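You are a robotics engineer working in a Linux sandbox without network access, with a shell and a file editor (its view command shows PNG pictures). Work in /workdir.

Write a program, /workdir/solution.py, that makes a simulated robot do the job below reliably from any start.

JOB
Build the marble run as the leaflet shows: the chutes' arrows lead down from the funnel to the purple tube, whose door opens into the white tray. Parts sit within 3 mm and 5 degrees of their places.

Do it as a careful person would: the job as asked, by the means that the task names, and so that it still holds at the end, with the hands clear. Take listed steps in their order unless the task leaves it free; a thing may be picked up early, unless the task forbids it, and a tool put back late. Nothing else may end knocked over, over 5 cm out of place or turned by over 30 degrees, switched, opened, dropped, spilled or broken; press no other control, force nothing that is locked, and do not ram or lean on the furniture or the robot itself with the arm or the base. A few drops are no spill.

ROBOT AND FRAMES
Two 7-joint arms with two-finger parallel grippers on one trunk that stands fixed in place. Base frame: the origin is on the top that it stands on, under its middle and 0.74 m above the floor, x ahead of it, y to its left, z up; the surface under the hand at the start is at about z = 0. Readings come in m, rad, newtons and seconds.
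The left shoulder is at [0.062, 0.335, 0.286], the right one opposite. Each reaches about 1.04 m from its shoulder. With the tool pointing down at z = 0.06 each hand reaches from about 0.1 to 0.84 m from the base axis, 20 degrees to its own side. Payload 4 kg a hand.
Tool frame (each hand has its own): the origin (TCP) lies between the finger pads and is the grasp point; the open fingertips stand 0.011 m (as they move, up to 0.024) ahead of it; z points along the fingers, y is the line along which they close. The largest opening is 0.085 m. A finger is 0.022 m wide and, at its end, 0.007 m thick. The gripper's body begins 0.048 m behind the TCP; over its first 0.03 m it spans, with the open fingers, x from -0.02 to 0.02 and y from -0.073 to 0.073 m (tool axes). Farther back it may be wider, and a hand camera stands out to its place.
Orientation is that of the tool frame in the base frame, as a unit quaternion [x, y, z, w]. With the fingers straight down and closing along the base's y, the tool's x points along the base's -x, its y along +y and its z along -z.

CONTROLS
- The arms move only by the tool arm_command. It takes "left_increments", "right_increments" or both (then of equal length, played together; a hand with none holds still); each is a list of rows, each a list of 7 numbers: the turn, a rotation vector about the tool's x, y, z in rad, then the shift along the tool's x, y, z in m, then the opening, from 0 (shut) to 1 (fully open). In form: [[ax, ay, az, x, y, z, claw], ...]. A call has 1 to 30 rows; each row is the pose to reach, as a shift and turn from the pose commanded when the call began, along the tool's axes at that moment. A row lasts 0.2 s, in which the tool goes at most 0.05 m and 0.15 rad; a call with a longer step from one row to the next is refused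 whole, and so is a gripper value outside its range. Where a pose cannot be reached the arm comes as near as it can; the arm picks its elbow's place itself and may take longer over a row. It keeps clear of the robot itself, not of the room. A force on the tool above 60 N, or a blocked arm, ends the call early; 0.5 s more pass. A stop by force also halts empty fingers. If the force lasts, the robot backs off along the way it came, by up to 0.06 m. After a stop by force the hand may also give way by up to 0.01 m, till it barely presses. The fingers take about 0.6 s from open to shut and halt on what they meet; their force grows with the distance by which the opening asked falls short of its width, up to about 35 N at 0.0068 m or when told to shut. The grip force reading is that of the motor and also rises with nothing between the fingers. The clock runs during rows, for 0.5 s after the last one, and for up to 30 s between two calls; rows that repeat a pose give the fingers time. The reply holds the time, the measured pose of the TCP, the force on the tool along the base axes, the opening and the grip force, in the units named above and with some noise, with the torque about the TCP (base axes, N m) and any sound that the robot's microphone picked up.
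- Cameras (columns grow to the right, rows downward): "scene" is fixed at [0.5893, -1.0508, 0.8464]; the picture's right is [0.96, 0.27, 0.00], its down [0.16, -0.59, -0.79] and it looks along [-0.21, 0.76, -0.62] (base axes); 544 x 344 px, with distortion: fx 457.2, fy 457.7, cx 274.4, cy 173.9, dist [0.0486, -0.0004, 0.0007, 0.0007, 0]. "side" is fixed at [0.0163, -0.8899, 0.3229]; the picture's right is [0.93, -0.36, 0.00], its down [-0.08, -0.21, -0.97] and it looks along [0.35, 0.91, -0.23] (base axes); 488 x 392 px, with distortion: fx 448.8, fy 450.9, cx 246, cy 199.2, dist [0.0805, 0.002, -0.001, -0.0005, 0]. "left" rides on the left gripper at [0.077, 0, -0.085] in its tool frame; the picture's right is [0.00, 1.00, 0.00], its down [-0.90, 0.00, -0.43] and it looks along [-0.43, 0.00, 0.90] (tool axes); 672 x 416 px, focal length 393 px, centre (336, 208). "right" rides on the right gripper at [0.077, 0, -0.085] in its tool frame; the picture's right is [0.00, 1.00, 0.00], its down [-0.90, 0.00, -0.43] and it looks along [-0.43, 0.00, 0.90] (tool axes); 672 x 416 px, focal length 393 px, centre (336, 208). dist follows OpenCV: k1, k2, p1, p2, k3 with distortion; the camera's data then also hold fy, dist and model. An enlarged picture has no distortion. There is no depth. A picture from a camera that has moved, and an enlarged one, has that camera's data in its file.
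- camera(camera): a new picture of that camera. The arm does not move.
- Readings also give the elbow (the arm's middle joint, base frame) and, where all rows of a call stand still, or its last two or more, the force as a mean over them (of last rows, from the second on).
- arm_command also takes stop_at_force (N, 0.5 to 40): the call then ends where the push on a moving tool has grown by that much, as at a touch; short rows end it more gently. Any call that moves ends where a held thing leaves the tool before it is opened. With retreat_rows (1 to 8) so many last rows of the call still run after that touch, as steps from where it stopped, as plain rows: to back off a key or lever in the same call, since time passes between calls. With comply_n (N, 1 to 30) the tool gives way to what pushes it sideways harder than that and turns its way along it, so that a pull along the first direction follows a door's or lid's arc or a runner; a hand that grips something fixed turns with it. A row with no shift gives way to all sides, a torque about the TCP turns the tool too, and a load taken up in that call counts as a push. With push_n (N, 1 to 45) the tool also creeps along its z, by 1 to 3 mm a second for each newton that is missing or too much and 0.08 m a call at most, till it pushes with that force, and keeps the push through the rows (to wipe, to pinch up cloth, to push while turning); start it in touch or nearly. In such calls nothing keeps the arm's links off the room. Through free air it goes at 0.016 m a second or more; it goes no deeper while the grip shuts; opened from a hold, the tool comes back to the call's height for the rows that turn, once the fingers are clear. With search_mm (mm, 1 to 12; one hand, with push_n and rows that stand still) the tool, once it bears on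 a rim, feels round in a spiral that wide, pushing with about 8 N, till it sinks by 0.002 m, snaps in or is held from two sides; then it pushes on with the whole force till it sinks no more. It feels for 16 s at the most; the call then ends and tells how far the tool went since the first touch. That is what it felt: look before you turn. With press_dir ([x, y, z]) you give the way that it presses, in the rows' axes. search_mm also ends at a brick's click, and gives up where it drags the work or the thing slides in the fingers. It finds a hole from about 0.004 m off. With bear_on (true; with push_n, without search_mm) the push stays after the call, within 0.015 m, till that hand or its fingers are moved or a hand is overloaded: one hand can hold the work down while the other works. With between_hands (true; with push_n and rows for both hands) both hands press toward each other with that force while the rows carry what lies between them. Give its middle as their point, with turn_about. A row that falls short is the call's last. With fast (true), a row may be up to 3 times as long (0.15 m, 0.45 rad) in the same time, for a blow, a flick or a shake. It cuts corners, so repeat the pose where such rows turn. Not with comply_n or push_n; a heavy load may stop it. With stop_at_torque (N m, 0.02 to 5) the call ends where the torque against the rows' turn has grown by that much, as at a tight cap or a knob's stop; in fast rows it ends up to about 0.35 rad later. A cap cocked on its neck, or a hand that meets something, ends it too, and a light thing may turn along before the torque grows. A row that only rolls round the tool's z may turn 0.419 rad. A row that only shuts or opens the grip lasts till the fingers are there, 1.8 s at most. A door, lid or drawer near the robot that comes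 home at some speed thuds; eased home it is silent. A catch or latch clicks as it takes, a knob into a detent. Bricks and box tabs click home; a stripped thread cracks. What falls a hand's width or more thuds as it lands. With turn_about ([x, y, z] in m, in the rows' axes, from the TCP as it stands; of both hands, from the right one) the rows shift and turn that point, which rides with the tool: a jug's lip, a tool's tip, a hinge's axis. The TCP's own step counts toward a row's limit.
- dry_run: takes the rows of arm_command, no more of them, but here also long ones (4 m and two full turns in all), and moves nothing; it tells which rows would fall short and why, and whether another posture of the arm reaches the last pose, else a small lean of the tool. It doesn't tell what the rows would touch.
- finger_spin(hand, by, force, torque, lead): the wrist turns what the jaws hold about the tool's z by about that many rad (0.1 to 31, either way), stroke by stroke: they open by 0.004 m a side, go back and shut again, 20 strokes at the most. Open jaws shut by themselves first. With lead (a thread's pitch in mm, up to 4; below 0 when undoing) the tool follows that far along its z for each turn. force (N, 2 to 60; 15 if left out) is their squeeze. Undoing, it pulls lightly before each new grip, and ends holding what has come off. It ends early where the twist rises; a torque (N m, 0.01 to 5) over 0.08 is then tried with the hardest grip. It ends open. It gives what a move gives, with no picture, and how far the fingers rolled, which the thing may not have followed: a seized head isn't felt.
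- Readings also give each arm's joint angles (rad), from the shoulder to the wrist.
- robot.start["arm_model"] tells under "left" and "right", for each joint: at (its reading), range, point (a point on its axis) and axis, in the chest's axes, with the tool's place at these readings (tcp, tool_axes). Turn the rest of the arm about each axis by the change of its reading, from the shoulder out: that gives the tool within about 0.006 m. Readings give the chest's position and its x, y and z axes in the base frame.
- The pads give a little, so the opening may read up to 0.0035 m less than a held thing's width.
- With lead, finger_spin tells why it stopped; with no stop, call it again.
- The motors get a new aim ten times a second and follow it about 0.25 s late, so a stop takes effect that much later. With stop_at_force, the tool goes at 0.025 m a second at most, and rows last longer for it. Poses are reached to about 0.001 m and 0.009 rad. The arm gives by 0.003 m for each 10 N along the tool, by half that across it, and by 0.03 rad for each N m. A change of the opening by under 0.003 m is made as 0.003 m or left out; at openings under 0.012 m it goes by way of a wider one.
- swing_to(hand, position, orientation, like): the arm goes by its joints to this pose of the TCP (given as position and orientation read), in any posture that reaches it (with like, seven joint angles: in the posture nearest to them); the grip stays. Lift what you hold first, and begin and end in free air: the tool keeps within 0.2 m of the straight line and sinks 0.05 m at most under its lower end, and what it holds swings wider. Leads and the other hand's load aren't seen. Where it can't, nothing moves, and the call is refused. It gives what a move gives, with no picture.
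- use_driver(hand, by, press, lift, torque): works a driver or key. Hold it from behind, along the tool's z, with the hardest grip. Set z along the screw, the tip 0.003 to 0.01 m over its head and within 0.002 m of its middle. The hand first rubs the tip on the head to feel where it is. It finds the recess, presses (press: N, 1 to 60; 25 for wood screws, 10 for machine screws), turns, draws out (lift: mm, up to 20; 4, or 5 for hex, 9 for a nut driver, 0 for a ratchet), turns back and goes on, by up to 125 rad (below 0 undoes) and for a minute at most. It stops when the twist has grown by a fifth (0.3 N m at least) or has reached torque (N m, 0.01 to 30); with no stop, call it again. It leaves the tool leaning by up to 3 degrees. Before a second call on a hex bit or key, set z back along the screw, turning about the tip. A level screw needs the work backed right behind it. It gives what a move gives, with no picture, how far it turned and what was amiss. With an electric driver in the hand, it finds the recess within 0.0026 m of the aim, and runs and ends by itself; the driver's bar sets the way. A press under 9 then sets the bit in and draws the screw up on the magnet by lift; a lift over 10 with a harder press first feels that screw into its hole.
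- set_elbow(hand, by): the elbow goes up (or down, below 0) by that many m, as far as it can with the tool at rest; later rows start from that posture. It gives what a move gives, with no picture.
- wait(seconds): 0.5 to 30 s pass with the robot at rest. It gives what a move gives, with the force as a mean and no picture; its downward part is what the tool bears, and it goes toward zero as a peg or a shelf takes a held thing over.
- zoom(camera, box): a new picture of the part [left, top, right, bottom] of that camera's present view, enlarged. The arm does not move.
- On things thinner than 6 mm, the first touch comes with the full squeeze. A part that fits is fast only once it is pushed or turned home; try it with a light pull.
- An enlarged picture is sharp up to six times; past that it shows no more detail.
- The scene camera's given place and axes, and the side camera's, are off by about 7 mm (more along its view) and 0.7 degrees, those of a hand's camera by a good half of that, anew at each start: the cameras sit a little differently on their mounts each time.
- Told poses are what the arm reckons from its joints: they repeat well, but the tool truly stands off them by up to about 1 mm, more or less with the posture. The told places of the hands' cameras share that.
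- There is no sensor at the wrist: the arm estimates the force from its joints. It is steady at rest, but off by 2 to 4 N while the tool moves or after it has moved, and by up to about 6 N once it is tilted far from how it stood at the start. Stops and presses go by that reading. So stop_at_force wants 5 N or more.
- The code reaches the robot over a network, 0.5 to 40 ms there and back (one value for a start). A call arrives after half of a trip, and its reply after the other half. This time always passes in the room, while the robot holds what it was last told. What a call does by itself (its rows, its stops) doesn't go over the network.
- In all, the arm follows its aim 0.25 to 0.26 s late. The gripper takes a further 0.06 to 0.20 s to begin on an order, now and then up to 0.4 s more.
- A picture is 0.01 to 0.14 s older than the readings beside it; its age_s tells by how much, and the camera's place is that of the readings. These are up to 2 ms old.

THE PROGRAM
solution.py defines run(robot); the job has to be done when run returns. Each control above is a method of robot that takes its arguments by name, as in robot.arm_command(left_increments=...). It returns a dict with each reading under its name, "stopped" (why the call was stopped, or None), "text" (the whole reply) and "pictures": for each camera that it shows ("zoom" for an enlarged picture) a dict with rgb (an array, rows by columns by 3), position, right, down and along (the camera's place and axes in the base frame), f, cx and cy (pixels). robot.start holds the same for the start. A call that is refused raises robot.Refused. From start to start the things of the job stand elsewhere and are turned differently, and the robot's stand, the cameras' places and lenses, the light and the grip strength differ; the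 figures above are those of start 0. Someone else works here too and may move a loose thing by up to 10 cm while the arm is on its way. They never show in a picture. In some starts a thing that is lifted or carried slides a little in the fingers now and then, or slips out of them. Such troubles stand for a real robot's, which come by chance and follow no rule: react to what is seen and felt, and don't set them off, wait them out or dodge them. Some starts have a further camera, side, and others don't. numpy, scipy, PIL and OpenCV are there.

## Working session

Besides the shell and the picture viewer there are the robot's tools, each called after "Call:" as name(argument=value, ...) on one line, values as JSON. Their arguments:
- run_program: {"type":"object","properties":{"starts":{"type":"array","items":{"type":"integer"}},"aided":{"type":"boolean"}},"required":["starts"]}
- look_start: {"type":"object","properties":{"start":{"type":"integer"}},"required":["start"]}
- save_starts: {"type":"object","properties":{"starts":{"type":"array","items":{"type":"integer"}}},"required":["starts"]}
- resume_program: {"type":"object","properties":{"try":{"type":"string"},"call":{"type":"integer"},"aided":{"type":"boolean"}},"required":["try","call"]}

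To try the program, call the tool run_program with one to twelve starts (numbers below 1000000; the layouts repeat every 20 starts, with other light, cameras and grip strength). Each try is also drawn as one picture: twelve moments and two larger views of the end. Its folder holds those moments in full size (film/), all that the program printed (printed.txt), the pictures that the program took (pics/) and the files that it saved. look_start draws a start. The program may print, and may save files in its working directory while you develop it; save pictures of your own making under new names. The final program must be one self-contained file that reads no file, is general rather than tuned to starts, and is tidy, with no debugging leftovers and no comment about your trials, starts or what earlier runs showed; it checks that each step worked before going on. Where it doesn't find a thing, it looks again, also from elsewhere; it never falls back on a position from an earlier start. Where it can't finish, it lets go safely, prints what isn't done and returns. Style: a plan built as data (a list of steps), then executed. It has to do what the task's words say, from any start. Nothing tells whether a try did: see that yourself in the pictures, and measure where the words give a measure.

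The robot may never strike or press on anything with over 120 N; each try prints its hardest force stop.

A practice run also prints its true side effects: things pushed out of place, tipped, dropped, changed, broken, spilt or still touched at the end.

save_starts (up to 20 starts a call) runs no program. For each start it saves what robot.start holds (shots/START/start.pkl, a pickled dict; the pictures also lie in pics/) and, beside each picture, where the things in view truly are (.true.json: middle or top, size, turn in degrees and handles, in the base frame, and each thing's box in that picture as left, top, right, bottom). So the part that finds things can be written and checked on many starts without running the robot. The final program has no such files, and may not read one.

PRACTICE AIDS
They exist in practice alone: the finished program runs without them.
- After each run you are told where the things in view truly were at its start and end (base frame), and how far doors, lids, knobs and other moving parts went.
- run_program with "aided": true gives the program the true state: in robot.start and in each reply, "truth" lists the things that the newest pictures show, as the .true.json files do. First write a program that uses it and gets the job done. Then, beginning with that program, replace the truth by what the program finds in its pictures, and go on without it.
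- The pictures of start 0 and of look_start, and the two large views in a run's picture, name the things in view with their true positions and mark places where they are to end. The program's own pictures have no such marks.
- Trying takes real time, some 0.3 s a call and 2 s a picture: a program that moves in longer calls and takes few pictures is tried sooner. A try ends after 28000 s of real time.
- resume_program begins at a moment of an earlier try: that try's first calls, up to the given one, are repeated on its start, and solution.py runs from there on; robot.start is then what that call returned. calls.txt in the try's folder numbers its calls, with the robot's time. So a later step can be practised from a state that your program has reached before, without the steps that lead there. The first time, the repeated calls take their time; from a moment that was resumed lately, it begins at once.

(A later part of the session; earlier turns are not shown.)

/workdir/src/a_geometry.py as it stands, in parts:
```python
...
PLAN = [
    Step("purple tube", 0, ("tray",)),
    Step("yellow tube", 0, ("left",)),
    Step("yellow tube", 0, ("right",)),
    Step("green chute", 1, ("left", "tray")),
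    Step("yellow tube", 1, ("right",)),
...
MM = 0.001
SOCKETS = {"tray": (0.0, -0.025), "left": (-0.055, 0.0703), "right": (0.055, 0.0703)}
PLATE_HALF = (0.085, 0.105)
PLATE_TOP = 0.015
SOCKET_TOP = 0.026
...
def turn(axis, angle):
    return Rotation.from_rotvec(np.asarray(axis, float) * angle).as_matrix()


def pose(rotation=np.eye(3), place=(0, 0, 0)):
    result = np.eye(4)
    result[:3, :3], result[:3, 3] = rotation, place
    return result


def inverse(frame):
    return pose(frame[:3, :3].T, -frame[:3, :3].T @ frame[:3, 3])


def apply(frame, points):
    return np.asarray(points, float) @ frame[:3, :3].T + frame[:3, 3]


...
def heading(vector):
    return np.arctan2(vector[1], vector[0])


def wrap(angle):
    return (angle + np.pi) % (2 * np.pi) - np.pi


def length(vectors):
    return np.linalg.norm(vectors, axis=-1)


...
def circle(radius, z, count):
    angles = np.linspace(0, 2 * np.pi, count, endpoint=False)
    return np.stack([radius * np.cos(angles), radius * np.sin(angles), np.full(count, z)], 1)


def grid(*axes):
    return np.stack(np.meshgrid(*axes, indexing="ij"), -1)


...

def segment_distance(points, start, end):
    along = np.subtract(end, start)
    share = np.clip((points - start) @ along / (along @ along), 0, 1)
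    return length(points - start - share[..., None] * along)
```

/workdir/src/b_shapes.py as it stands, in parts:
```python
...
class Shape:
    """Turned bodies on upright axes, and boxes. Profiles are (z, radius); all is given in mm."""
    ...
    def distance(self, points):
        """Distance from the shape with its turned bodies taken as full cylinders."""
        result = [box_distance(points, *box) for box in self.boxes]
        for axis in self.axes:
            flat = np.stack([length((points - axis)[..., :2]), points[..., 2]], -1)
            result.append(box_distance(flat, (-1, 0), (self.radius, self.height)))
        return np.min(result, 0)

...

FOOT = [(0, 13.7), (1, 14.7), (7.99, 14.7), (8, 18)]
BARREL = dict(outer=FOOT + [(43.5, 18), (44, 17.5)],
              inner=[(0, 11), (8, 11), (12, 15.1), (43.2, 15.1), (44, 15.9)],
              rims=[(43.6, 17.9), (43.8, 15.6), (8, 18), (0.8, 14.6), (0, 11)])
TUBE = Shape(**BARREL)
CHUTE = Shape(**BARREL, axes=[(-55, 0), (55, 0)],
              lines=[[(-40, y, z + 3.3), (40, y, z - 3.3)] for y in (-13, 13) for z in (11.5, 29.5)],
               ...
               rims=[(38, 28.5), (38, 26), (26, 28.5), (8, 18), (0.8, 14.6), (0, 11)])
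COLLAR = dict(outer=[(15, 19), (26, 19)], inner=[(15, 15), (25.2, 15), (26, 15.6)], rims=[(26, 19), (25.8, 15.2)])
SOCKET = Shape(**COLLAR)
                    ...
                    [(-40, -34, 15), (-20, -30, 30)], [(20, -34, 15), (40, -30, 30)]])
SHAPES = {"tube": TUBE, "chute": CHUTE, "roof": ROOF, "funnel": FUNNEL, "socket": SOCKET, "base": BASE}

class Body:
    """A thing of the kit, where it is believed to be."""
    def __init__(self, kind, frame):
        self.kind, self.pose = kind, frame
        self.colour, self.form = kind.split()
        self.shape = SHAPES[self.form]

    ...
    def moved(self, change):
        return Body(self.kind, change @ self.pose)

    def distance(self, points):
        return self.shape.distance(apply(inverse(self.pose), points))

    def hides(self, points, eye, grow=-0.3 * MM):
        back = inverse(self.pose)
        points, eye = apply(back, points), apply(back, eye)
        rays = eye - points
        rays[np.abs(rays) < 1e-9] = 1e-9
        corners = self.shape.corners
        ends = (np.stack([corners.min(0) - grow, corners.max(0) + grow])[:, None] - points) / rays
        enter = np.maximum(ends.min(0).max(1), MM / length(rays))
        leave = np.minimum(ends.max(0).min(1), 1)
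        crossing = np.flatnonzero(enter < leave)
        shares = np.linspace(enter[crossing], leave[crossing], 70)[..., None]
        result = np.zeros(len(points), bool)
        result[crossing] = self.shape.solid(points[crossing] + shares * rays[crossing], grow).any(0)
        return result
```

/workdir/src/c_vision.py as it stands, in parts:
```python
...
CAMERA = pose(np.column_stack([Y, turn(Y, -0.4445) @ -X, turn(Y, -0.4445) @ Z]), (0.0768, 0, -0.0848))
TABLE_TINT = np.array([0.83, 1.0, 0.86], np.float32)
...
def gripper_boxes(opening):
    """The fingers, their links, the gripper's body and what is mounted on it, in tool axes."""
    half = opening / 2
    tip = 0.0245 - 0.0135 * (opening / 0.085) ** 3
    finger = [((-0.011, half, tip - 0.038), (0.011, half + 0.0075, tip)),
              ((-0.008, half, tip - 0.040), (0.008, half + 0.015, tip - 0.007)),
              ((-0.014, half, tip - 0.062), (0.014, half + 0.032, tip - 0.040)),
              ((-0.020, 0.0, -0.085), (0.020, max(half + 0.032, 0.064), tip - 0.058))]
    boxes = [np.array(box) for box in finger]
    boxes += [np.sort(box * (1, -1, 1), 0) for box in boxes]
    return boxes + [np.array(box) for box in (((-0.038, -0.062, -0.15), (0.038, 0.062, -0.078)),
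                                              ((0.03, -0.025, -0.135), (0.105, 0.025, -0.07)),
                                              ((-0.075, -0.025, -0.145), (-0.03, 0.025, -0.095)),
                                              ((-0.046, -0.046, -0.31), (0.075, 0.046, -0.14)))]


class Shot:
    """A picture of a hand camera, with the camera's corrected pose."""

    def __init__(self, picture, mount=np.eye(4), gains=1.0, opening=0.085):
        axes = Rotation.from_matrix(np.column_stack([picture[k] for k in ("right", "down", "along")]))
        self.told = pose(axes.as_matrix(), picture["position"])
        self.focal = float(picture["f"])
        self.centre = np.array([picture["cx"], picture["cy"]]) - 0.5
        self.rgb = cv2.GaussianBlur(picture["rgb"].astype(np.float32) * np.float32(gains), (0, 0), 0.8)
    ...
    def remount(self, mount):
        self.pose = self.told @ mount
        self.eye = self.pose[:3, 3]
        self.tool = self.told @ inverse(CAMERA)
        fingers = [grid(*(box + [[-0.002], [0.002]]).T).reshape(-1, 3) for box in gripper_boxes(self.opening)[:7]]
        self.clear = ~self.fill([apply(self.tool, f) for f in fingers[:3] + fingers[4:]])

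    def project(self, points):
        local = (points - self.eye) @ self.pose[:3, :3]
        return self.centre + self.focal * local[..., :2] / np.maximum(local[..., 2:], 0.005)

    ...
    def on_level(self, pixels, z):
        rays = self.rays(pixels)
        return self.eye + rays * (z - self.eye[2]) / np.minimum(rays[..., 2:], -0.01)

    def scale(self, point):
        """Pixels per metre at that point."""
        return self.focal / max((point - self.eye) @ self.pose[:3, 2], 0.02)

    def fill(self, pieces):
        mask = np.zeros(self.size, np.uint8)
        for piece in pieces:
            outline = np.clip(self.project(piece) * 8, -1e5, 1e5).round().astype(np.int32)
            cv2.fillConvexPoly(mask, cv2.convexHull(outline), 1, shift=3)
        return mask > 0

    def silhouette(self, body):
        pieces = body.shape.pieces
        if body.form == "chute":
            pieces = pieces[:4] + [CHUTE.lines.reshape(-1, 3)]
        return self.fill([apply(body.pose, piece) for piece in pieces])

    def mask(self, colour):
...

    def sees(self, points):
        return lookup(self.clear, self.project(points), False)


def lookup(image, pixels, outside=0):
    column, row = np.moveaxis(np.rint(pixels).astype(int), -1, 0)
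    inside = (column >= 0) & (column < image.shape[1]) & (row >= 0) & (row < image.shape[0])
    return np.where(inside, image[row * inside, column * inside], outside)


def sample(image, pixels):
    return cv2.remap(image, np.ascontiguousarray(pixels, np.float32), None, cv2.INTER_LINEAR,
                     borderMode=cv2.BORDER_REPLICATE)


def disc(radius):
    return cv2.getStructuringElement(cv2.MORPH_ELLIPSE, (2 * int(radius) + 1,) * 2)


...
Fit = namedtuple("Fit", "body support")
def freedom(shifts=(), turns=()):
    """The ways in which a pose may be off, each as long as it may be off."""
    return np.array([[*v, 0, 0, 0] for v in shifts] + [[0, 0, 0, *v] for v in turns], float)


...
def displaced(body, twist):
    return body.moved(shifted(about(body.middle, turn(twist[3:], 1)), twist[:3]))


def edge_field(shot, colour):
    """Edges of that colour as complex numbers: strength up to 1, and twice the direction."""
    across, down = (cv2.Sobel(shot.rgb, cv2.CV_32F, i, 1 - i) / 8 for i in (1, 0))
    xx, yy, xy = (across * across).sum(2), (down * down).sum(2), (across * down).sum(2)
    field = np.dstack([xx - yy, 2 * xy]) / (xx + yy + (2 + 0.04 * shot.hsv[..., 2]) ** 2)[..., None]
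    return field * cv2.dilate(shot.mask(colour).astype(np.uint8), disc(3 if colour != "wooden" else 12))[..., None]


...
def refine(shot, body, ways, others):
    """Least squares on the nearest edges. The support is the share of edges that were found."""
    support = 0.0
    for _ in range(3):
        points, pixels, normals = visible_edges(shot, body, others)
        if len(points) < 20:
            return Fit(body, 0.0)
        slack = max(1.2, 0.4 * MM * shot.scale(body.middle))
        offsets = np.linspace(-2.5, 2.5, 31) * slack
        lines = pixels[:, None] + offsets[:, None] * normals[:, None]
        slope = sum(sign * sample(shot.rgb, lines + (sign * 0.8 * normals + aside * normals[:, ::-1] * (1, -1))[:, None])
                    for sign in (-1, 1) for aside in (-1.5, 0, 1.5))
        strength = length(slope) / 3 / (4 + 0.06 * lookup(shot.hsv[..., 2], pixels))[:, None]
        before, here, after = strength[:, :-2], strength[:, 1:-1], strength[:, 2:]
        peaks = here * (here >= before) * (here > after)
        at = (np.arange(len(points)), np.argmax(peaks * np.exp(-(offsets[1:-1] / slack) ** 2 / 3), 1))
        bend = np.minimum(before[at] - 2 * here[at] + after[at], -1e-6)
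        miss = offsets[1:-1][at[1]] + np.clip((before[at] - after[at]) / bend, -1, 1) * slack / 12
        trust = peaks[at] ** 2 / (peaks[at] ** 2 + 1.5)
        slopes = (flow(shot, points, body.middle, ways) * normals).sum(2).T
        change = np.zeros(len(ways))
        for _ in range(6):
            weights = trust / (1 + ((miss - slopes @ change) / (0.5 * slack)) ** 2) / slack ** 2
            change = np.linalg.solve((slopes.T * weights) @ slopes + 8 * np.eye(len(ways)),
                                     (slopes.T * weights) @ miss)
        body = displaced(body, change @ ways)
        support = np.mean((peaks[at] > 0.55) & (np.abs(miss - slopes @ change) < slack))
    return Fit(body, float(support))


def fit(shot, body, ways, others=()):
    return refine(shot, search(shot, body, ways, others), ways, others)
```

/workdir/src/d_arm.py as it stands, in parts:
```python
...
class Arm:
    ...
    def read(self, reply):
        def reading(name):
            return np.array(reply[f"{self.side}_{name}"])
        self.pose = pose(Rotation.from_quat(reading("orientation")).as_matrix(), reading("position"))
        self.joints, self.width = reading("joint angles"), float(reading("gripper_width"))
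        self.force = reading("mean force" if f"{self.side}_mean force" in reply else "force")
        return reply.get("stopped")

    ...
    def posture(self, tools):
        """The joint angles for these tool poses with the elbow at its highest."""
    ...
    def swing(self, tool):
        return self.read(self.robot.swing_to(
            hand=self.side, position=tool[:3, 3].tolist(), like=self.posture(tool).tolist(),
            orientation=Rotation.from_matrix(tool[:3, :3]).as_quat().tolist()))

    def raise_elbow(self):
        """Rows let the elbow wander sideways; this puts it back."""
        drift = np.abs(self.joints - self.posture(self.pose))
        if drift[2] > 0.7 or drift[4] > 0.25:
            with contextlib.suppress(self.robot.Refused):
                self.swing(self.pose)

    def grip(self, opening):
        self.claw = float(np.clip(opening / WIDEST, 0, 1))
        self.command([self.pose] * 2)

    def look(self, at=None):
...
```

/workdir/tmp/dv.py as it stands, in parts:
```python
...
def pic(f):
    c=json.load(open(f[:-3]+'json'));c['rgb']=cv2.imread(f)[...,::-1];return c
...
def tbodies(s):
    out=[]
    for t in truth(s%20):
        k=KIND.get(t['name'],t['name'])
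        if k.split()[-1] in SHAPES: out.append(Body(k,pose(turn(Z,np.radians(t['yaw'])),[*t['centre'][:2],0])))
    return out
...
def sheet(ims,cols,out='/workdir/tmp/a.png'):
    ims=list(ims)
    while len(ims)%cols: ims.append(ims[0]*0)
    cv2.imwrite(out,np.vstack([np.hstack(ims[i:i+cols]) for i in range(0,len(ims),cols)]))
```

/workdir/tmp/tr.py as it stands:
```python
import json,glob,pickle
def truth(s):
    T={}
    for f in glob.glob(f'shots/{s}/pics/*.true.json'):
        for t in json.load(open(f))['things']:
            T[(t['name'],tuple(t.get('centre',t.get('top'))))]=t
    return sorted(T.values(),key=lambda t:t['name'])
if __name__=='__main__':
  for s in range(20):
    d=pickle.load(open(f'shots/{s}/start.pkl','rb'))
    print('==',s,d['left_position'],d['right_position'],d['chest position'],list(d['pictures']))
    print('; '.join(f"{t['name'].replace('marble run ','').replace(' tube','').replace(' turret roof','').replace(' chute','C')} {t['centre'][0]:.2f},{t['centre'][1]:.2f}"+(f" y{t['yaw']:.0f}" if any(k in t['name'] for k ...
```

View /workdir/tmp/a.png

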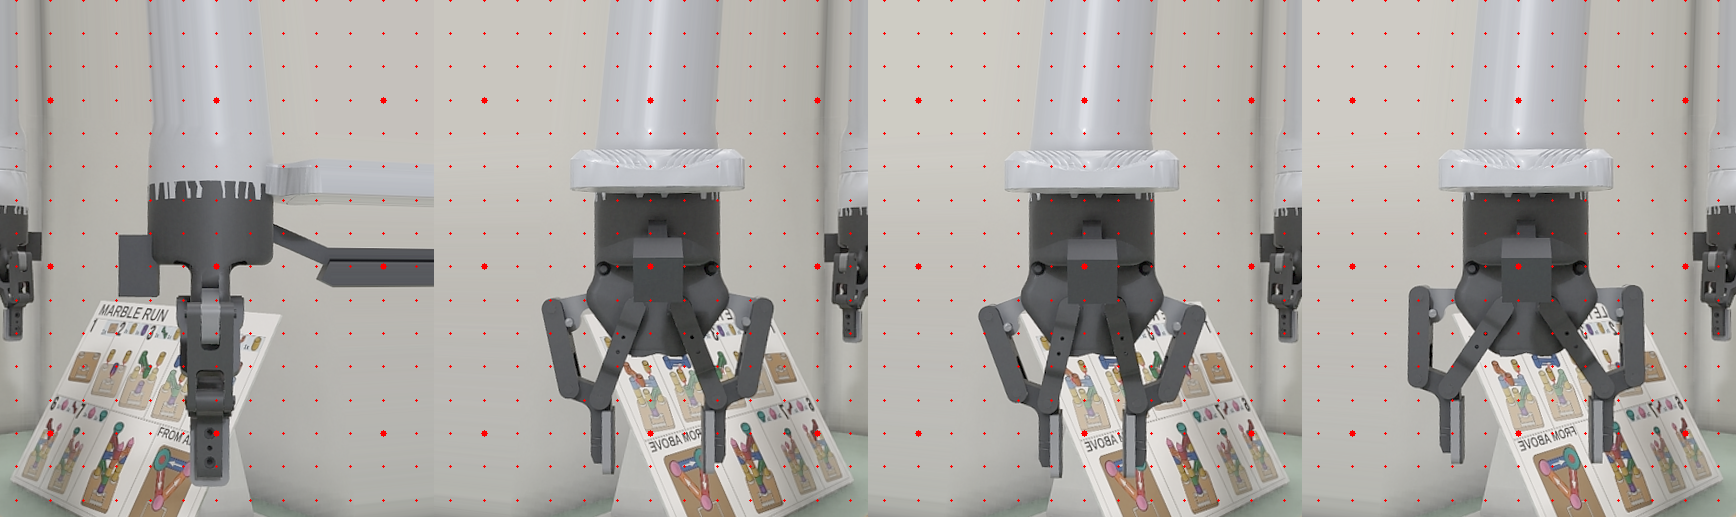

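```bash
cd /workdir; cat > tmp/ed.py <<'E'
def sub(f,a,b,n=1):
    p='/workdir/src/'+f;s=open(p).read();assert s.count(a)>=1,(f,a);assert n!=1 or s.count(a)==1,('many',f,a);open(p,'w').write(s.replace(a,b))
def cut(f,a,b,new):
    p='/workdir/src/'+f;s=open(p).read();i=s.index(a);j=s.index(b,i) if b else len(s);open(p,'w').write(s[:i]+new+s[j:])
E
cat > tmp/e1.py <<'E'
from ed import *
sub('a_geometry.py','PLATE_TOP = 0.015','PLATE_TOP = 0.014')
sub('a_geometry.py','def segment_distance','''def box_crossing(points, eye, low, high):
    """At which shares of the way from each point to the eye the box begins and ends."""
    rays = eye - points
    ends = np.stack([low - points, high - points]) / np.where(np.abs(rays) < 1e-9, 1e-9, rays)
    return np.maximum(ends.min(0).max(-1), MM / length(rays)), np.minimum(ends.max(0).min(-1), 1)


def segment_distance''')
cut('b_shapes.py','        rays = eye - points','        crossing =','''        corners = self.shape.corners
        enter, leave = box_crossing(points, eye, corners.min(0) - grow, corners.max(0) + grow)
''')
sub('b_shapes.py','shares * rays[crossing]','shares * (eye - points[crossing])')
cut('b_shapes.py','COLLAR =','SHAPES =','''COLLAR = dict(outer=[(14, 19), (26, 19)], inner=[(14, 15), (25.2, 15), (26, 15.6)], rims=[(26, 19), (25.8, 15.2)])
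SOCKET = Shape(**COLLAR)
BASE = Shape(**COLLAR, axes=np.array(list(SOCKETS.values())) / MM,
             lines=[[(x, -96, 30), (x, -34, 30)] for x in (-40, -36, 36, 40)]
             + [[(-36, y, 30), (36, y, 30)] for y in (-100, -96)]
             + [[(x, 0, 14), (x, y, 14)] for x in (-85, 85) for y in (-90, 90)]
             + [[(0, y, 14), (x, y, 14)] for x in (-70, 70) for y in (-105, 105)],
             boxes=[[(-85, -105, 0), (85, 105, 14)], [(-40, -100, 14), (40, -96, 30)],
                    [(-40, -100, 14), (-36, -30, 30)], [(36, -100, 14), (40, -30, 30)],
                    [(-40, -34, 14), (-20, -30, 30)], [(20, -34, 14), (40, -30, 30)]])
''')
sub('b_shapes.py','''FOOT = [''','''class DoorShape(Shape):
    """A tube with a floor and, above it, a door on its x side."""
    DOOR = np.array([(0, -10.5, 15), (19, 10.5, 36)]) * MM

    def solid(self, points, grow=-0.3 * MM):
        door = ((points > self.DOOR[0] + grow) & (points < self.DOOR[1] - grow)).all(-1)
        return super().solid(points, grow) & ~door


FOOT = [''')
sub('b_shapes.py','CHUTE = Shape','''EXIT = DoorShape(outer=BARREL["outer"], inner=[(14.9, -1), (15, 15.1)] + BARREL["inner"][-2:], rims=BARREL["rims"][:-1],
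                 lines=[[(x, y, 15), (x, y, 36)] for x in (10.9, 14.6) for y in (-10.5, 10.5)])
CHUTE = Shape''')
sub('b_shapes.py','self.shape = SHAPES[self.form]','self.shape = EXIT if kind == "purple tube" else SHAPES[self.form]')
cut('c_vision.py','    finger = [((','class Shot','''    finger = np.array([[(-0.011, half, tip - 0.038), (0.011, half + 0.0075, tip)],
                       [(-0.0075, half, tip - 0.04), (0.0075, half + 0.0135, tip - 0.006)],
                       [(-0.0135, half, tip - 0.055), (0.0135, half + 0.018, tip - 0.036)],
                       [(-0.0135, half, tip - 0.075), (0.0135, half + 0.035, tip - 0.043)],
                       [(-0.02, 0, -0.102), (0.02, 0.07, -0.042)]])
    body = [[(-0.056, -0.014, -0.12), (-0.03, 0.014, -0.082)],
            [(0.04, -0.015, -0.125), (0.102, 0.015, -0.078)],
            [(-0.039, -0.039, -0.31), (0.039, 0.039, -0.1)],
            [(0.03, -0.047, -0.165), (0.082, 0.047, -0.137)]]
    return np.vstack([finger, np.sort(finger * (1, -1, 1), 1), body])


def balance(picture):
    """Gains that take a camera's colour cast away, judged by the table top."""
    pixels = picture["rgb"][::3, ::3].reshape(-1, 3).astype(np.float32)
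    red, green, _ = (pixels / (pixels.sum(1, keepdims=True) + 1)).T
    table = pixels[(green > 0.35) & (green < 0.42) & (red > 0.25) & (green - red > 0.025) & (pixels[:, 1] > 70)]
    return TABLE_TINT / np.median(table / table[:, 1:2], 0) if len(table) > len(pixels) / 10 else 1.0


''')
cut('c_vision.py','        self.tool = self.told','    def project','''        self.tool = self.told @ inverse(CAMERA)
        self.fingers = gripper_boxes(self.opening)[:10] + np.array([[-1, 0, -1], [1, 0, 1]]) * 1.5 * MM
        hidden = self.fill([apply(self.tool, grid(*box.T).reshape(-1, 3)) for box in self.fingers])
        self.clear = ~grown(hidden, 3)

''')
cut('c_vision.py','    def sees','def lookup','''    def sees(self, points):
        """Whether the points are in the picture and not behind the fingers."""
        pixels, back = self.project(points), inverse(self.tool)
        result = ((pixels > 2) & (pixels < np.array(self.size[::-1]) - 3)).all(-1)
        for box in self.fingers:
            result &= np.greater(*box_crossing(apply(back, points), apply(back, self.eye), *box))
        return result


''')
cut('c_vision.py','def disc','# -----','''def grown(mask, radius):
    """The mask grown by so many pixels, or shrunk if the radius is negative."""
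    disc = cv2.getStructuringElement(cv2.MORPH_ELLIPSE, (2 * max(1, round(abs(radius))) + 1,) * 2)
    return (cv2.dilate if radius > 0 else cv2.erode)(mask.astype(np.uint8), disc) > 0


''')
sub('c_vision.py','cv2.dilate(shot.mask(colour).astype(np.uint8), disc(3 if colour != "wooden" else 12))[..., None]','grown(shot.mask(colour), 12 if colour == "wooden" else 3)[..., None]')
cut('c_vision.py','        change = np.zeros(len(ways))','        support =','''        change = np.zeros(len(ways))
        for _ in range(6):
            weights = trust / (1 + ((miss - slopes @ change) / (0.5 * slack)) ** 2) / slack ** 2 / 8
            change = np.linalg.solve((slopes.T * weights) @ slopes + np.eye(len(ways)),
                                     (slopes.T * weights) @ miss - total)
        body, total = displaced(body, change @ ways), total + change
''')
sub('c_vision.py','    support = 0.0\n','    support, total = 0.0, np.zeros(len(ways))\n')
cut('d_arm.py','        drift = np.abs','    def grip','''        with contextlib.suppress(self.robot.Refused):
            if abs(self.joints[4] - self.posture(self.pose)[4]) > 0.2:
                self.read(self.robot.set_elbow(hand=self.side, by=0.15))
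            if abs(self.joints[2]) > 0.8:
                self.swing(self.pose)

''')
E
python3 tmp/e1.py
cat > src/e_find.py <<'E'
# ---------------------------------------------------------------------------- finding things

# The turns about its x at which a part can rest on a flat top.
RESTS = {"tube": (0, np.pi / 2, np.pi), "roof": (0, 1.13, np.pi / 2, 2.33),
         "funnel": (0, 1.06, np.pi / 2, np.pi), "chute": (0, np.pi / 2, -np.pi / 2, np.pi)}
YAWS = np.linspace(-np.pi, np.pi, 24, endpoint=False)


def resting(kind, roll, yaw, place):
    """A part that rests on the level of the place, with its middle over it."""
    body = Body(kind, pose(turn(Z, yaw) @ turn(X, roll)))
    foot = (*body.middle[:2], apply(body.pose, body.shape.corners)[:, 2].min())
    return body.moved(pose(place=np.subtract(place, foot)))


def ground_under(point, base):
    on_plate = (np.abs(apply(inverse(base.pose), point)[:2]) < PLATE_HALF).all()
    return np.array([*point[:2], PLATE_TOP if on_plate else 0.0])


def find_plate(shots):
    """The pose of the base to a few mm, from a map of where the table looks wooden; or None."""
    cell = 0.004
    places = grid(np.arange(-0.05, 0.75, cell), np.arange(-0.6, 0.6, cell), [PLATE_TOP])[:, :, 0]
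    votes = np.array([lookup((1.0 * shot.mask("wooden") - shot.mask("table")) * shot.clear, shot.project(places))
                      for shot in shots])
    wood = (votes.sum(0) / np.maximum(np.abs(votes).sum(0), 1)).astype(np.float32)
    around = grid(*[np.arange(-38, 39) * cell] * 2, [0])[:, :, 0]
    best = (0.45, None)
    for yaw in np.arange(0, np.pi, 0.04):
        beyond = (np.abs(around @ turn(Z, yaw))[..., :2] - PLATE_HALF).max(-1)
        pattern = np.clip(-beyond / cell, -1, 1) * (beyond < 0.016)
        scores = cv2.filter2D(wood, -1, pattern / np.abs(pattern).sum(), borderType=cv2.BORDER_CONSTANT)
        if scores.max() > best[0]:
            best = scores.max(), pose(turn(Z, yaw), places.reshape(-1, 3)[scores.argmax()] * (1, 1, 0))
    return best[1]


def agreement(shot, body, coloured):
    """Near 1 where the colour fills the body's outline and ends there."""
    inside = shot.silhouette(body)
    pixel = MM * shot.scale(body.middle)
    border = grown(inside, 2 + 3 * pixel) & ~grown(inside, 1 + 0.5 * pixel) & shot.clear
    inside &= shot.clear
    if not inside.any() or not border.any():
        return 0.0
    in_view = shot.sees(apply(body.pose, body.shape.corners)).mean()
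    return (coloured[inside].mean() - coloured[border].mean()) * min(1, 0.3 + in_view)


def best_placed(shot, bodies, evidence, blob):
    """Shifts each body to where its outline covers most evidence, and gives the best two."""
    left, top, width, height = cv2.boundingRect(blob.astype(np.uint8))
    ranked = []
    for body in bodies:
        outline = shot.silhouette(body).astype(np.uint8)
        x, y, w, h = cv2.boundingRect(outline)
        if w:
            padded = cv2.copyMakeBorder(evidence, h // 2, h, w // 2, w, cv2.BORDER_CONSTANT)
            scores = cv2.matchTemplate(padded[top:top + height + h, left:left + width + w],
                                       outline[y:y + h, x:x + w].astype(np.float32), cv2.TM_CCORR)
            _, score, _, at = cv2.minMaxLoc(scores)
            pixel = shot.project(body.middle) + at + (left - w // 2 - x, top - h // 2 - y)
            ranked.append(Fit(body.moved(pose(place=shot.on_level(pixel, body.middle[2]) - body.middle)), score))
    return [found.body for found in sorted(ranked, key=lambda found: -found.support)[:2]]


def detect(shot, kind, base, built):
    """The loose parts of this kind in the picture, standing or lying, each with a mark up to 1."""
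    colour, form = kind.split()
    coloured = ndimage.binary_fill_holes(grown(grown(shot.mask(colour), 2), -2))
    coloured = grown(grown(coloured, -2), 2)
    for body in built:
        if body.colour == colour:
            coloured &= ~grown(shot.silhouette(body), 4 * MM * shot.scale(body.middle))
    ground = shot.mask("table") | shot.silhouette(base)
    unexplained, result = coloured & shot.clear, []
    for _ in range(12):
        labels, count = ndimage.label(unexplained)
        if not count:
            break
        blob = labels == 1 + np.bincount(labels.ravel())[1:].argmax()
        middle = shot.on_level(np.argwhere(blob).mean(0)[::-1], 0.022)
        pixel = MM * shot.scale(middle)
        if blob.sum() < (1200 if form == "chute" else 450) * pixel ** 2 or pixel < 0.4 \
                or ground[grown(blob, 8 * pixel) & ~grown(blob, 2)].mean() < 0.2:
            unexplained &= ~blob
            continue
        evidence = (unexplained - (0.4 + 0.6 * ground) * (~coloured & shot.clear)).astype(np.float32)
        best = Fit(None, 0.45)
        for roll in RESTS[form]:
            yaws = YAWS if form == "chute" or 0 < roll < np.pi else [0]
            ways = freedom([X * 0.005, Y * 0.005], [Z * 0.2] if len(yaws) > 1 else [])
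            bodies = [resting(kind, roll, yaw, ground_under(middle, base)) for yaw in yaws]
            for body in best_placed(shot, bodies, evidence, blob):
                body, support = fit(shot, body, ways)
                mark = 0.6 * agreement(shot, body, coloured) + 0.4 * support - 0.03 * (roll != 0)
                best = max(best, Fit(body, mark), key=lambda found: found.support)
            if best.support > 0.9:
                break
        if best.body:
            result.append(best)
            blob &= grown(shot.silhouette(best.body), 2.5 * pixel)
        unexplained &= ~blob
    return result


def distinct(fits):
    """The bodies of the best fits, without those that repeat or overlap a better one."""
    kept = []
    for body, _ in sorted(fits, key=lambda found: -found.support):
        if all(min(other.distance(body.middle), body.distance(other.middle)) > 0.01 for other in kept):
            kept.append(body)
    return kept


E
cat > tmp/sv.py <<'E'
from dv import *
CAL={}
for s,h,B,obs,sup in pickle.load(open('tmp/cal.pkl','rb')):
    def res(x):
        M=pose(turn(x[3:6],1),x[:3]);Bp=B@pose(turn(Z,x[8]),[x[6],x[7],0]);out=[]
        for told,f,c,k,px in obs:
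            l=apply(inverse(told@M),apply(Bp,BASE.axes[k]+Z*.026));out+=list((l[:2]-(px-c)/f*l[2])/MM)
        return np.r_[out,x[:3]*80,x[3:6]*50]
    x=least_squares(res,np.zeros(9)).x;CAL[s,h]=pose(turn(x[3:6],1),x[:3])
for s in map(int,sys.argv[1:]):
    B=tbodies(s);base=[b for b in B if b.form=='base'][0];shots=[]
    for h,n in(('L','left'),('R','right')):
        fs=sorted(glob.glob(f'runs/006_start{s}/pics/*{n}.png'))[1:4];g=balance(pic(fs[0]))
        shots+=[Shot(pic(f),CAL[s,h],g) for f in (fs[0],fs[2])]
    t=time.time();P=find_plate(shots);print('==',s,'plate',(P-base.pose)[:2,3]/MM,np.degrees(wrap(2*(heading(P[:,0])-heading(base.pose[:,0])))/2).round(1),round(time.time()-t,1))
    for kind in dict.fromkeys(p.kind for p in PLAN):
        t=time.time();F=[f for sh in shots for f in detect(sh,kind,base,[])];D=distinct(F)
        o=[]
        for d in D:
            e=min(length(d.middle-b.middle) for b in B if b.kind==kind)/MM;m=[f.support for f in F if f.body is d][0]
            if e>2.5 or d.lean>.1 or m<.85:o.append('%s e%.0f m%.2f l%.1f'%(d.middle[:2],e,m,d.lean))
        n=sum(p.kind==kind for p in PLAN)
        if o or len(D)!=n: print(kind,len(D),'/',n,o,'%.1fs'%(time.time()-t))
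E
time python3 tmp/sv.py 0 1 2 3 4 5 6 7 8 9
```

```text
== 0 plate [0. 1.] 0.8 0.3
purple tube 1 / 1 ['[ 0.34 -0.22] e0 m0.84 l0.0'] 0.6s
yellow tube 5 / 5 ['[ 0.18 -0.36] e0 m0.85 l0.0'] 2.8s
green chute 1 / 1 ['[0.37 0.2 ] e2 m0.77 l0.0'] 3.3s
blue chute 2 / 1 ['[-0.07 -0.28] e440 m0.56 l1.6'] 3.9s
orange chute 1 / 1 ['[0.44 0.21] e1 m0.74 l0.0'] 1.1s
red chute 2 / 1 ['[ 0.12 -0.13] e1 m0.84 l0.0', '[ 0.14 -0.22] e89 m0.58 l0.0'] 3.6s
== 1 plate [-1.  1.] -1.0 0.3
purple tube 1 / 1 ['[ 0.27 -0.39] e3 m0.80 l0.0'] 0.6s
yellow tube 4 / 5 ['[ 0.38 -0.34] e3 m0.85 l0.0', '[ 0.34 -0.19] e1 m0.85 l0.0'] 2.6s
orange chute 1 / 1 ['[0.44 0.2 ] e1 m0.74 l0.0'] 1.1s
pink roof 2 / 2 ['[ 0.52 -0.44] e3 m0.87 l0.0'] 0.5s
red chute 1 / 1 ['[0.31 0.19] e1 m0.83 l0.0'] 3.9s
== 2 plate [0. 1.] -0.3 0.3
yellow tube 5 / 5 ['[ 0.55 -0.35] e3 m0.91 l0.0', '[ 0.2  -0.09] e3 m0.90 l0.0', '[ 0.22 -0.29] e3 m0.89 l0.0'] 2.7s
green chute 1 / 1 ['[0.4  0.13] e5 m0.80 l0.0'] 2.4s
blue chute 4 / 1 ['[0.13 0.15] e5 m0.89 l0.0', '[0.14 0.17] e28 m0.63 l0.0', '[-0.06 -0.3 ] e493 m0.60 l1.6', '[-0.04 -0.52] e693 m0.52 l0.0'] 5.7s
orange chute 1 / 1 ['[0.5  0.08] e5 m0.87 l0.0'] 1.9s
red chute 1 / 1 ['[ 0.17 -0.02] e2 m0.85 l0.0'] 1.9s
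teal funnel 1 / 1 ['[ 0.33 -0.44] e5 m0.85 l0.0'] 0.9s
== 3 plate [-1. -1.] -1.0 0.3
purple tube 1 / 1 ['[ 0.41 -0.21] e2 m0.81 l0.0'] 0.3s
yellow tube 5 / 5 ['[ 0.3  -0.11] e3 m0.86 l0.0'] 3.6s
green chute 1 / 1 ['[0.4  0.35] e0 m0.84 l0.0'] 1.8s
blue chute 3 / 1 ['[0.15 0.21] e108 m0.62 l0.0', '[-0.07 -0.25] e437 m0.56 l1.6'] 5.9s
orange chute 1 / 1 ['[0.5 0.3] e0 m0.83 l0.0'] 1.0s
red chute 1 / 1 ['[0.2  0.29] e0 m0.83 l0.0'] 2.8s
== 4 plate [0. 0.] -0.6 0.3
purple tube 1 / 1 ['[0.11 0.02] e3 m0.83 l0.0'] 0.6s
green chute 2 / 1 ['[0.3  0.21] e2 m0.75 l0.0', '[0.27 0.21] e28 m0.72 l0.0'] 4.0s
blue chute 2 / 1 ['[-0.19 -0.31] e529 m0.54 l0.0'] 3.3s
orange chute 1 / 1 ['[0.39 0.22] e2 m0.82 l0.0'] 1.9s
red chute 1 / 1 ['[0.22 0.2 ] e3 m0.79 l0.0'] 3.6s
teal funnel 1 / 1 ['[ 0.39 -0.38] e1 m0.84 l0.0'] 1.3s
== 5 plate [ 0. -3.] -0.9 0.3
purple tube 1 / 1 ['[ 0.25 -0.16] e2 m0.77 l0.0'] 1.2s
yellow tube 4 / 5 ['[0.21 0.29] e1 m0.82 l0.0'] 3.1s
green chute 1 / 1 ['[0.31 0.39] e2 m0.84 l0.0'] 2.2s
blue chute 1 / 1 ['[0.17 0.41] e1 m0.81 l0.0'] 3.4s
orange chute 1 / 1 ['[0.39 0.36] e1 m0.79 l0.0'] 1.9s
red chute 1 / 1 ['[0.09 0.13] e1 m0.76 l0.0'] 2.6s
== 6 plate [2. 0.] 1.0 0.2
green chute 1 / 1 ['[0.4  0.38] e2 m0.75 l0.0'] 2.8s
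blue chute 2 / 1 ['[-0.05 -0.22] e711 m0.57 l0.0'] 3.9s
red chute 1 / 1 ['[0.29 0.39] e2 m0.83 l0.0'] 1.8s
teal funnel 1 / 1 ['[ 0.26 -0.13] e0 m0.84 l0.0'] 2.2s
== 7 plate [3. 0.] -0.6 0.3
purple tube 1 / 1 ['[ 0.28 -0.24] e1 m0.83 l0.0'] 0.7s
yellow tube 5 / 5 ['[ 0.2  -0.38] e0 m0.84 l0.0'] 3.2s
green chute 2 / 1 ['[0.12 0.23] e107 m0.64 l0.0'] 3.5s
blue chute 3 / 1 ['[-0.05 -0.3 ] e571 m0.53 l0.0', '[-0.1 -0.3] e601 m0.47 l0.0'] 6.1s
orange chute 1 / 1 ['[0.42 0.19] e14 m0.74 l0.0'] 0.8s
== 8 plate [ 5. -1.] 0.8 0.3
purple tube 1 / 1 ['[ 0.3  -0.17] e4 m0.79 l0.0'] 1.2s
yellow tube 5 / 5 ['[ 0.45 -0.08] e3 m0.90 l0.0', '[ 0.09 -0.01] e4 m0.89 l0.0', '[ 0.23 -0.24] e4 m0.88 l0.0', '[ 0.39 -0.16] e3 m0.86 l0.0', '[ 0.14 -0.11] e3 m0.85 l0.0'] 3.4s
green chute 1 / 1 ['[0.41 0.35] e1 m0.68 l0.0'] 2.0s
blue chute 2 / 1 ['[0.15 0.31] e63 m0.64 l0.0'] 3.6s
orange chute 1 / 1 ['[0.48 0.14] e1 m0.85 l0.0'] 1.9s
pink roof 2 / 2 ['[ 0.52 -0.02] e3 m0.92 l0.0', '[ 0.14 -0.23] e4 m0.89 l0.0'] 1.5s
== 9 plate [ 3. -1.] 0.5 0.2
purple tube 1 / 1 ['[ 0.24 -0.19] e1 m0.75 l0.0'] 1.0s
yellow tube 5 / 5 ['[ 0.42 -0.34] e1 m0.83 l0.0', '[0.13 0.05] e2 m0.79 l0.0'] 2.0s
green chute 2 / 1 ['[0.43 0.21] e43 m0.57 l0.0', '[0.4  0.24] e4 m0.56 l0.0'] 1.6s
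blue chute 1 / 1 ['[0.19 0.28] e0 m0.75 l0.0'] 2.6s
red chute 1 / 1 ['[0.31 0.22] e0 m0.81 l0.0'] 2.7s
real	2m53.457s
user	4m25.502s
sys	0m11.728s
```

```bash
cd /workdir; cat > tmp/sv2.py <<'E'
import sys;args=sys.argv[1:];sys.argv=sys.argv[:1]
from sv import *
ims=[]
for a in args:
    s,h,i,kind=a.split(':');s=int(s);kind=kind.replace('_',' ');n={'L':'left','R':'right'}[h]
    B=tbodies(s);base=[b for b in B if b.form=='base'][0]
    fs=sorted(glob.glob(f'runs/006_start{s}/pics/*{n}.png'))[1:4];sh=Shot(pic(fs[int(i)]),CAL[s,h],balance(pic(fs[0])))
    F=detect(sh,kind,base,[]);im=np.clip(sh.rgb[...,::-1]*1.3,0,255).astype(np.uint8).copy()
    m=sh.mask(kind.split()[0]);im[grown(m,1)&~m]=(255,0,255)
    for f in F: cv2.putText(im,'%.2f'%f.support,tuple(sh.project(f.body.middle).astype(int)),0,.4,(255,255,255))
    ims.append(im)
sheet(ims,3)
E
python3 tmp/sv2.py 1:R:0:yellow_tube 1:R:2:yellow_tube 5:R:0:yellow_tube 9:L:0:green_chute 9:L:2:green_chute 3:R:2:blue_chute
```

```text
(no output)
```

View /workdir/tmp/a.png

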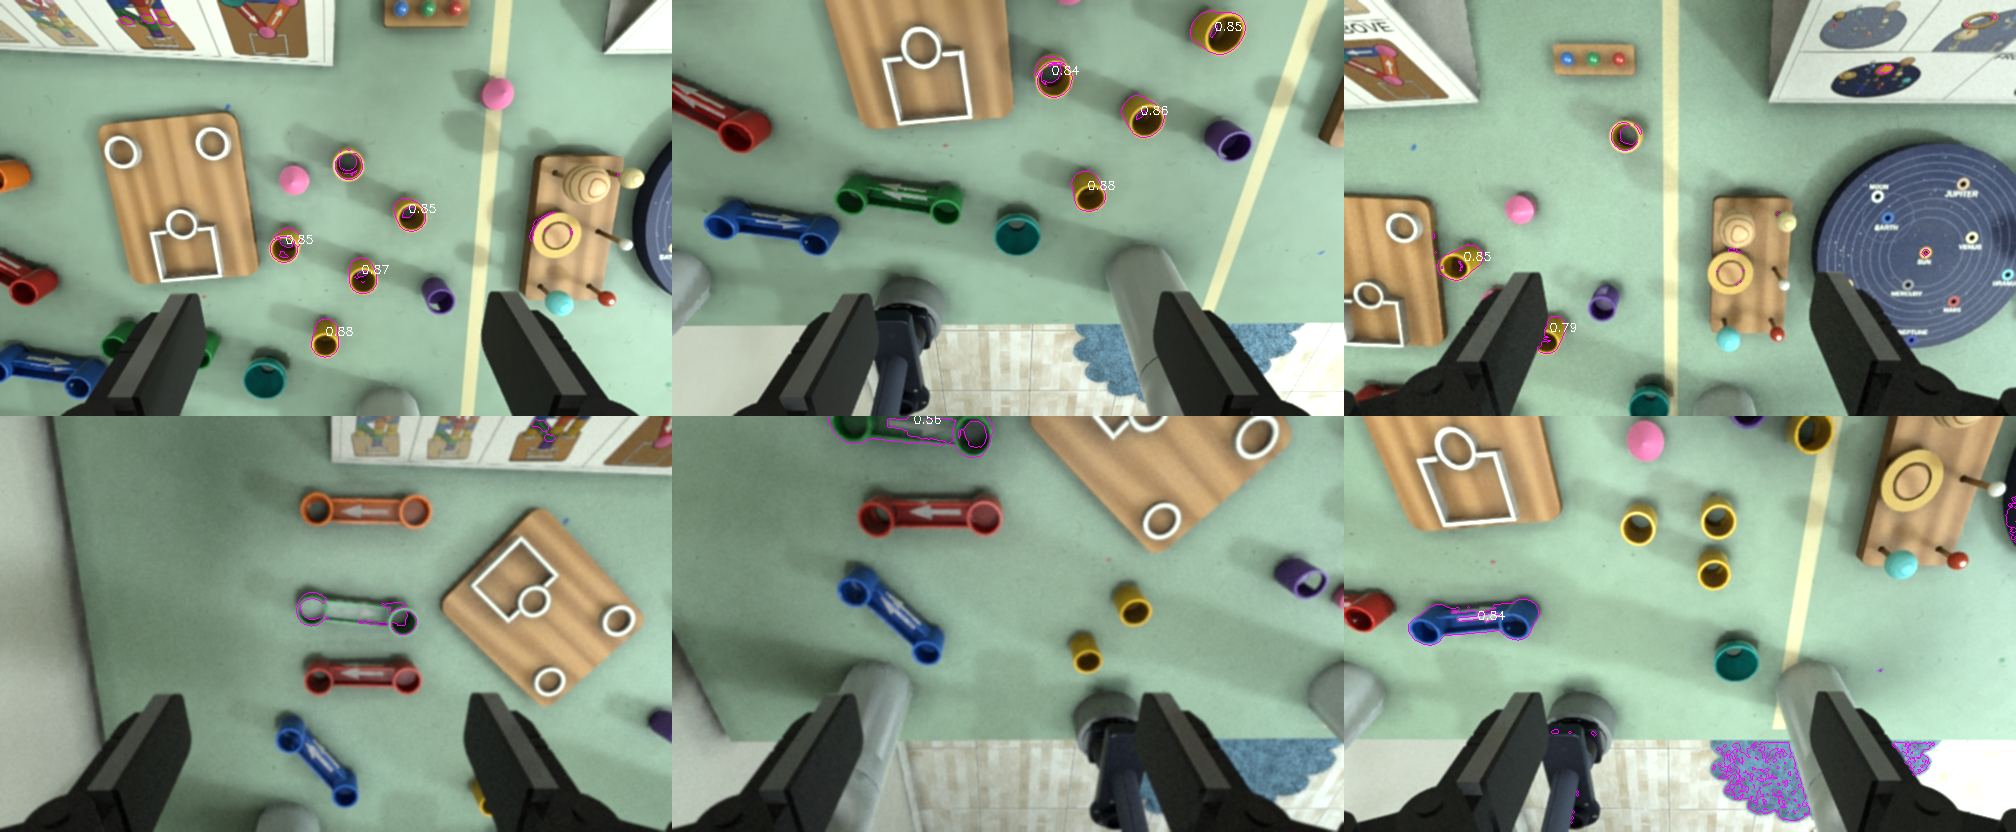

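```bash
cd /workdir; cat > tmp/m2.py <<'E'
from dv import *
def mnt(v): v=np.array(v)*1e-3;return pose(turn(v[3:],1),v[:3])
ML=mnt([4.19,-.79,-5.74,3.61,-8.55,6.6])
B=tbodies(0);ims=[]
for n,kind in ((146,'green chute'),(148,'orange chute'),(146,'orange chute')):
    f=glob.glob(f'runs/005_start0/pics/{n:03d}_*.png')[0];sh=Shot(pic(f),ML,opening=.026)
    b=[b for b in B if b.kind==kind][0]
    r=fit(sh,b,freedom([X*.006,Y*.006],[Z*.05]));b=r.body;print(r.support)
    x=np.arange(-45,45,.15)*MM;y=np.arange(-20,20,.15)*MM;xx,yy=np.meshgrid(x,y)
    side=np.sign(apply(inverse(b.pose),sh.eye)[1])
    for G in (np.dstack([xx,yy,.0135-.082*xx]),np.dstack([xx,yy,.0295-.082*xx]),np.dstack([xx,0*xx+side*.013,.02-yy])):
        im=np.clip(sample(sh.rgb,sh.project(apply(b.pose,G)))[...,::-1]*2,0,255).astype(np.uint8).copy()
        for k in range(-40,41,10):
            for l in range(-10,11,10): cv2.circle(im,(int((k+45)/.15),int((l+20)/.15)),2,(255,255,0),-1)
        ims.append(im)
sheet(ims,3)
E
python3 tmp/m2.py
```

```text
0.8214285714285714
0.7850287907869482
0.7336065573770492
```

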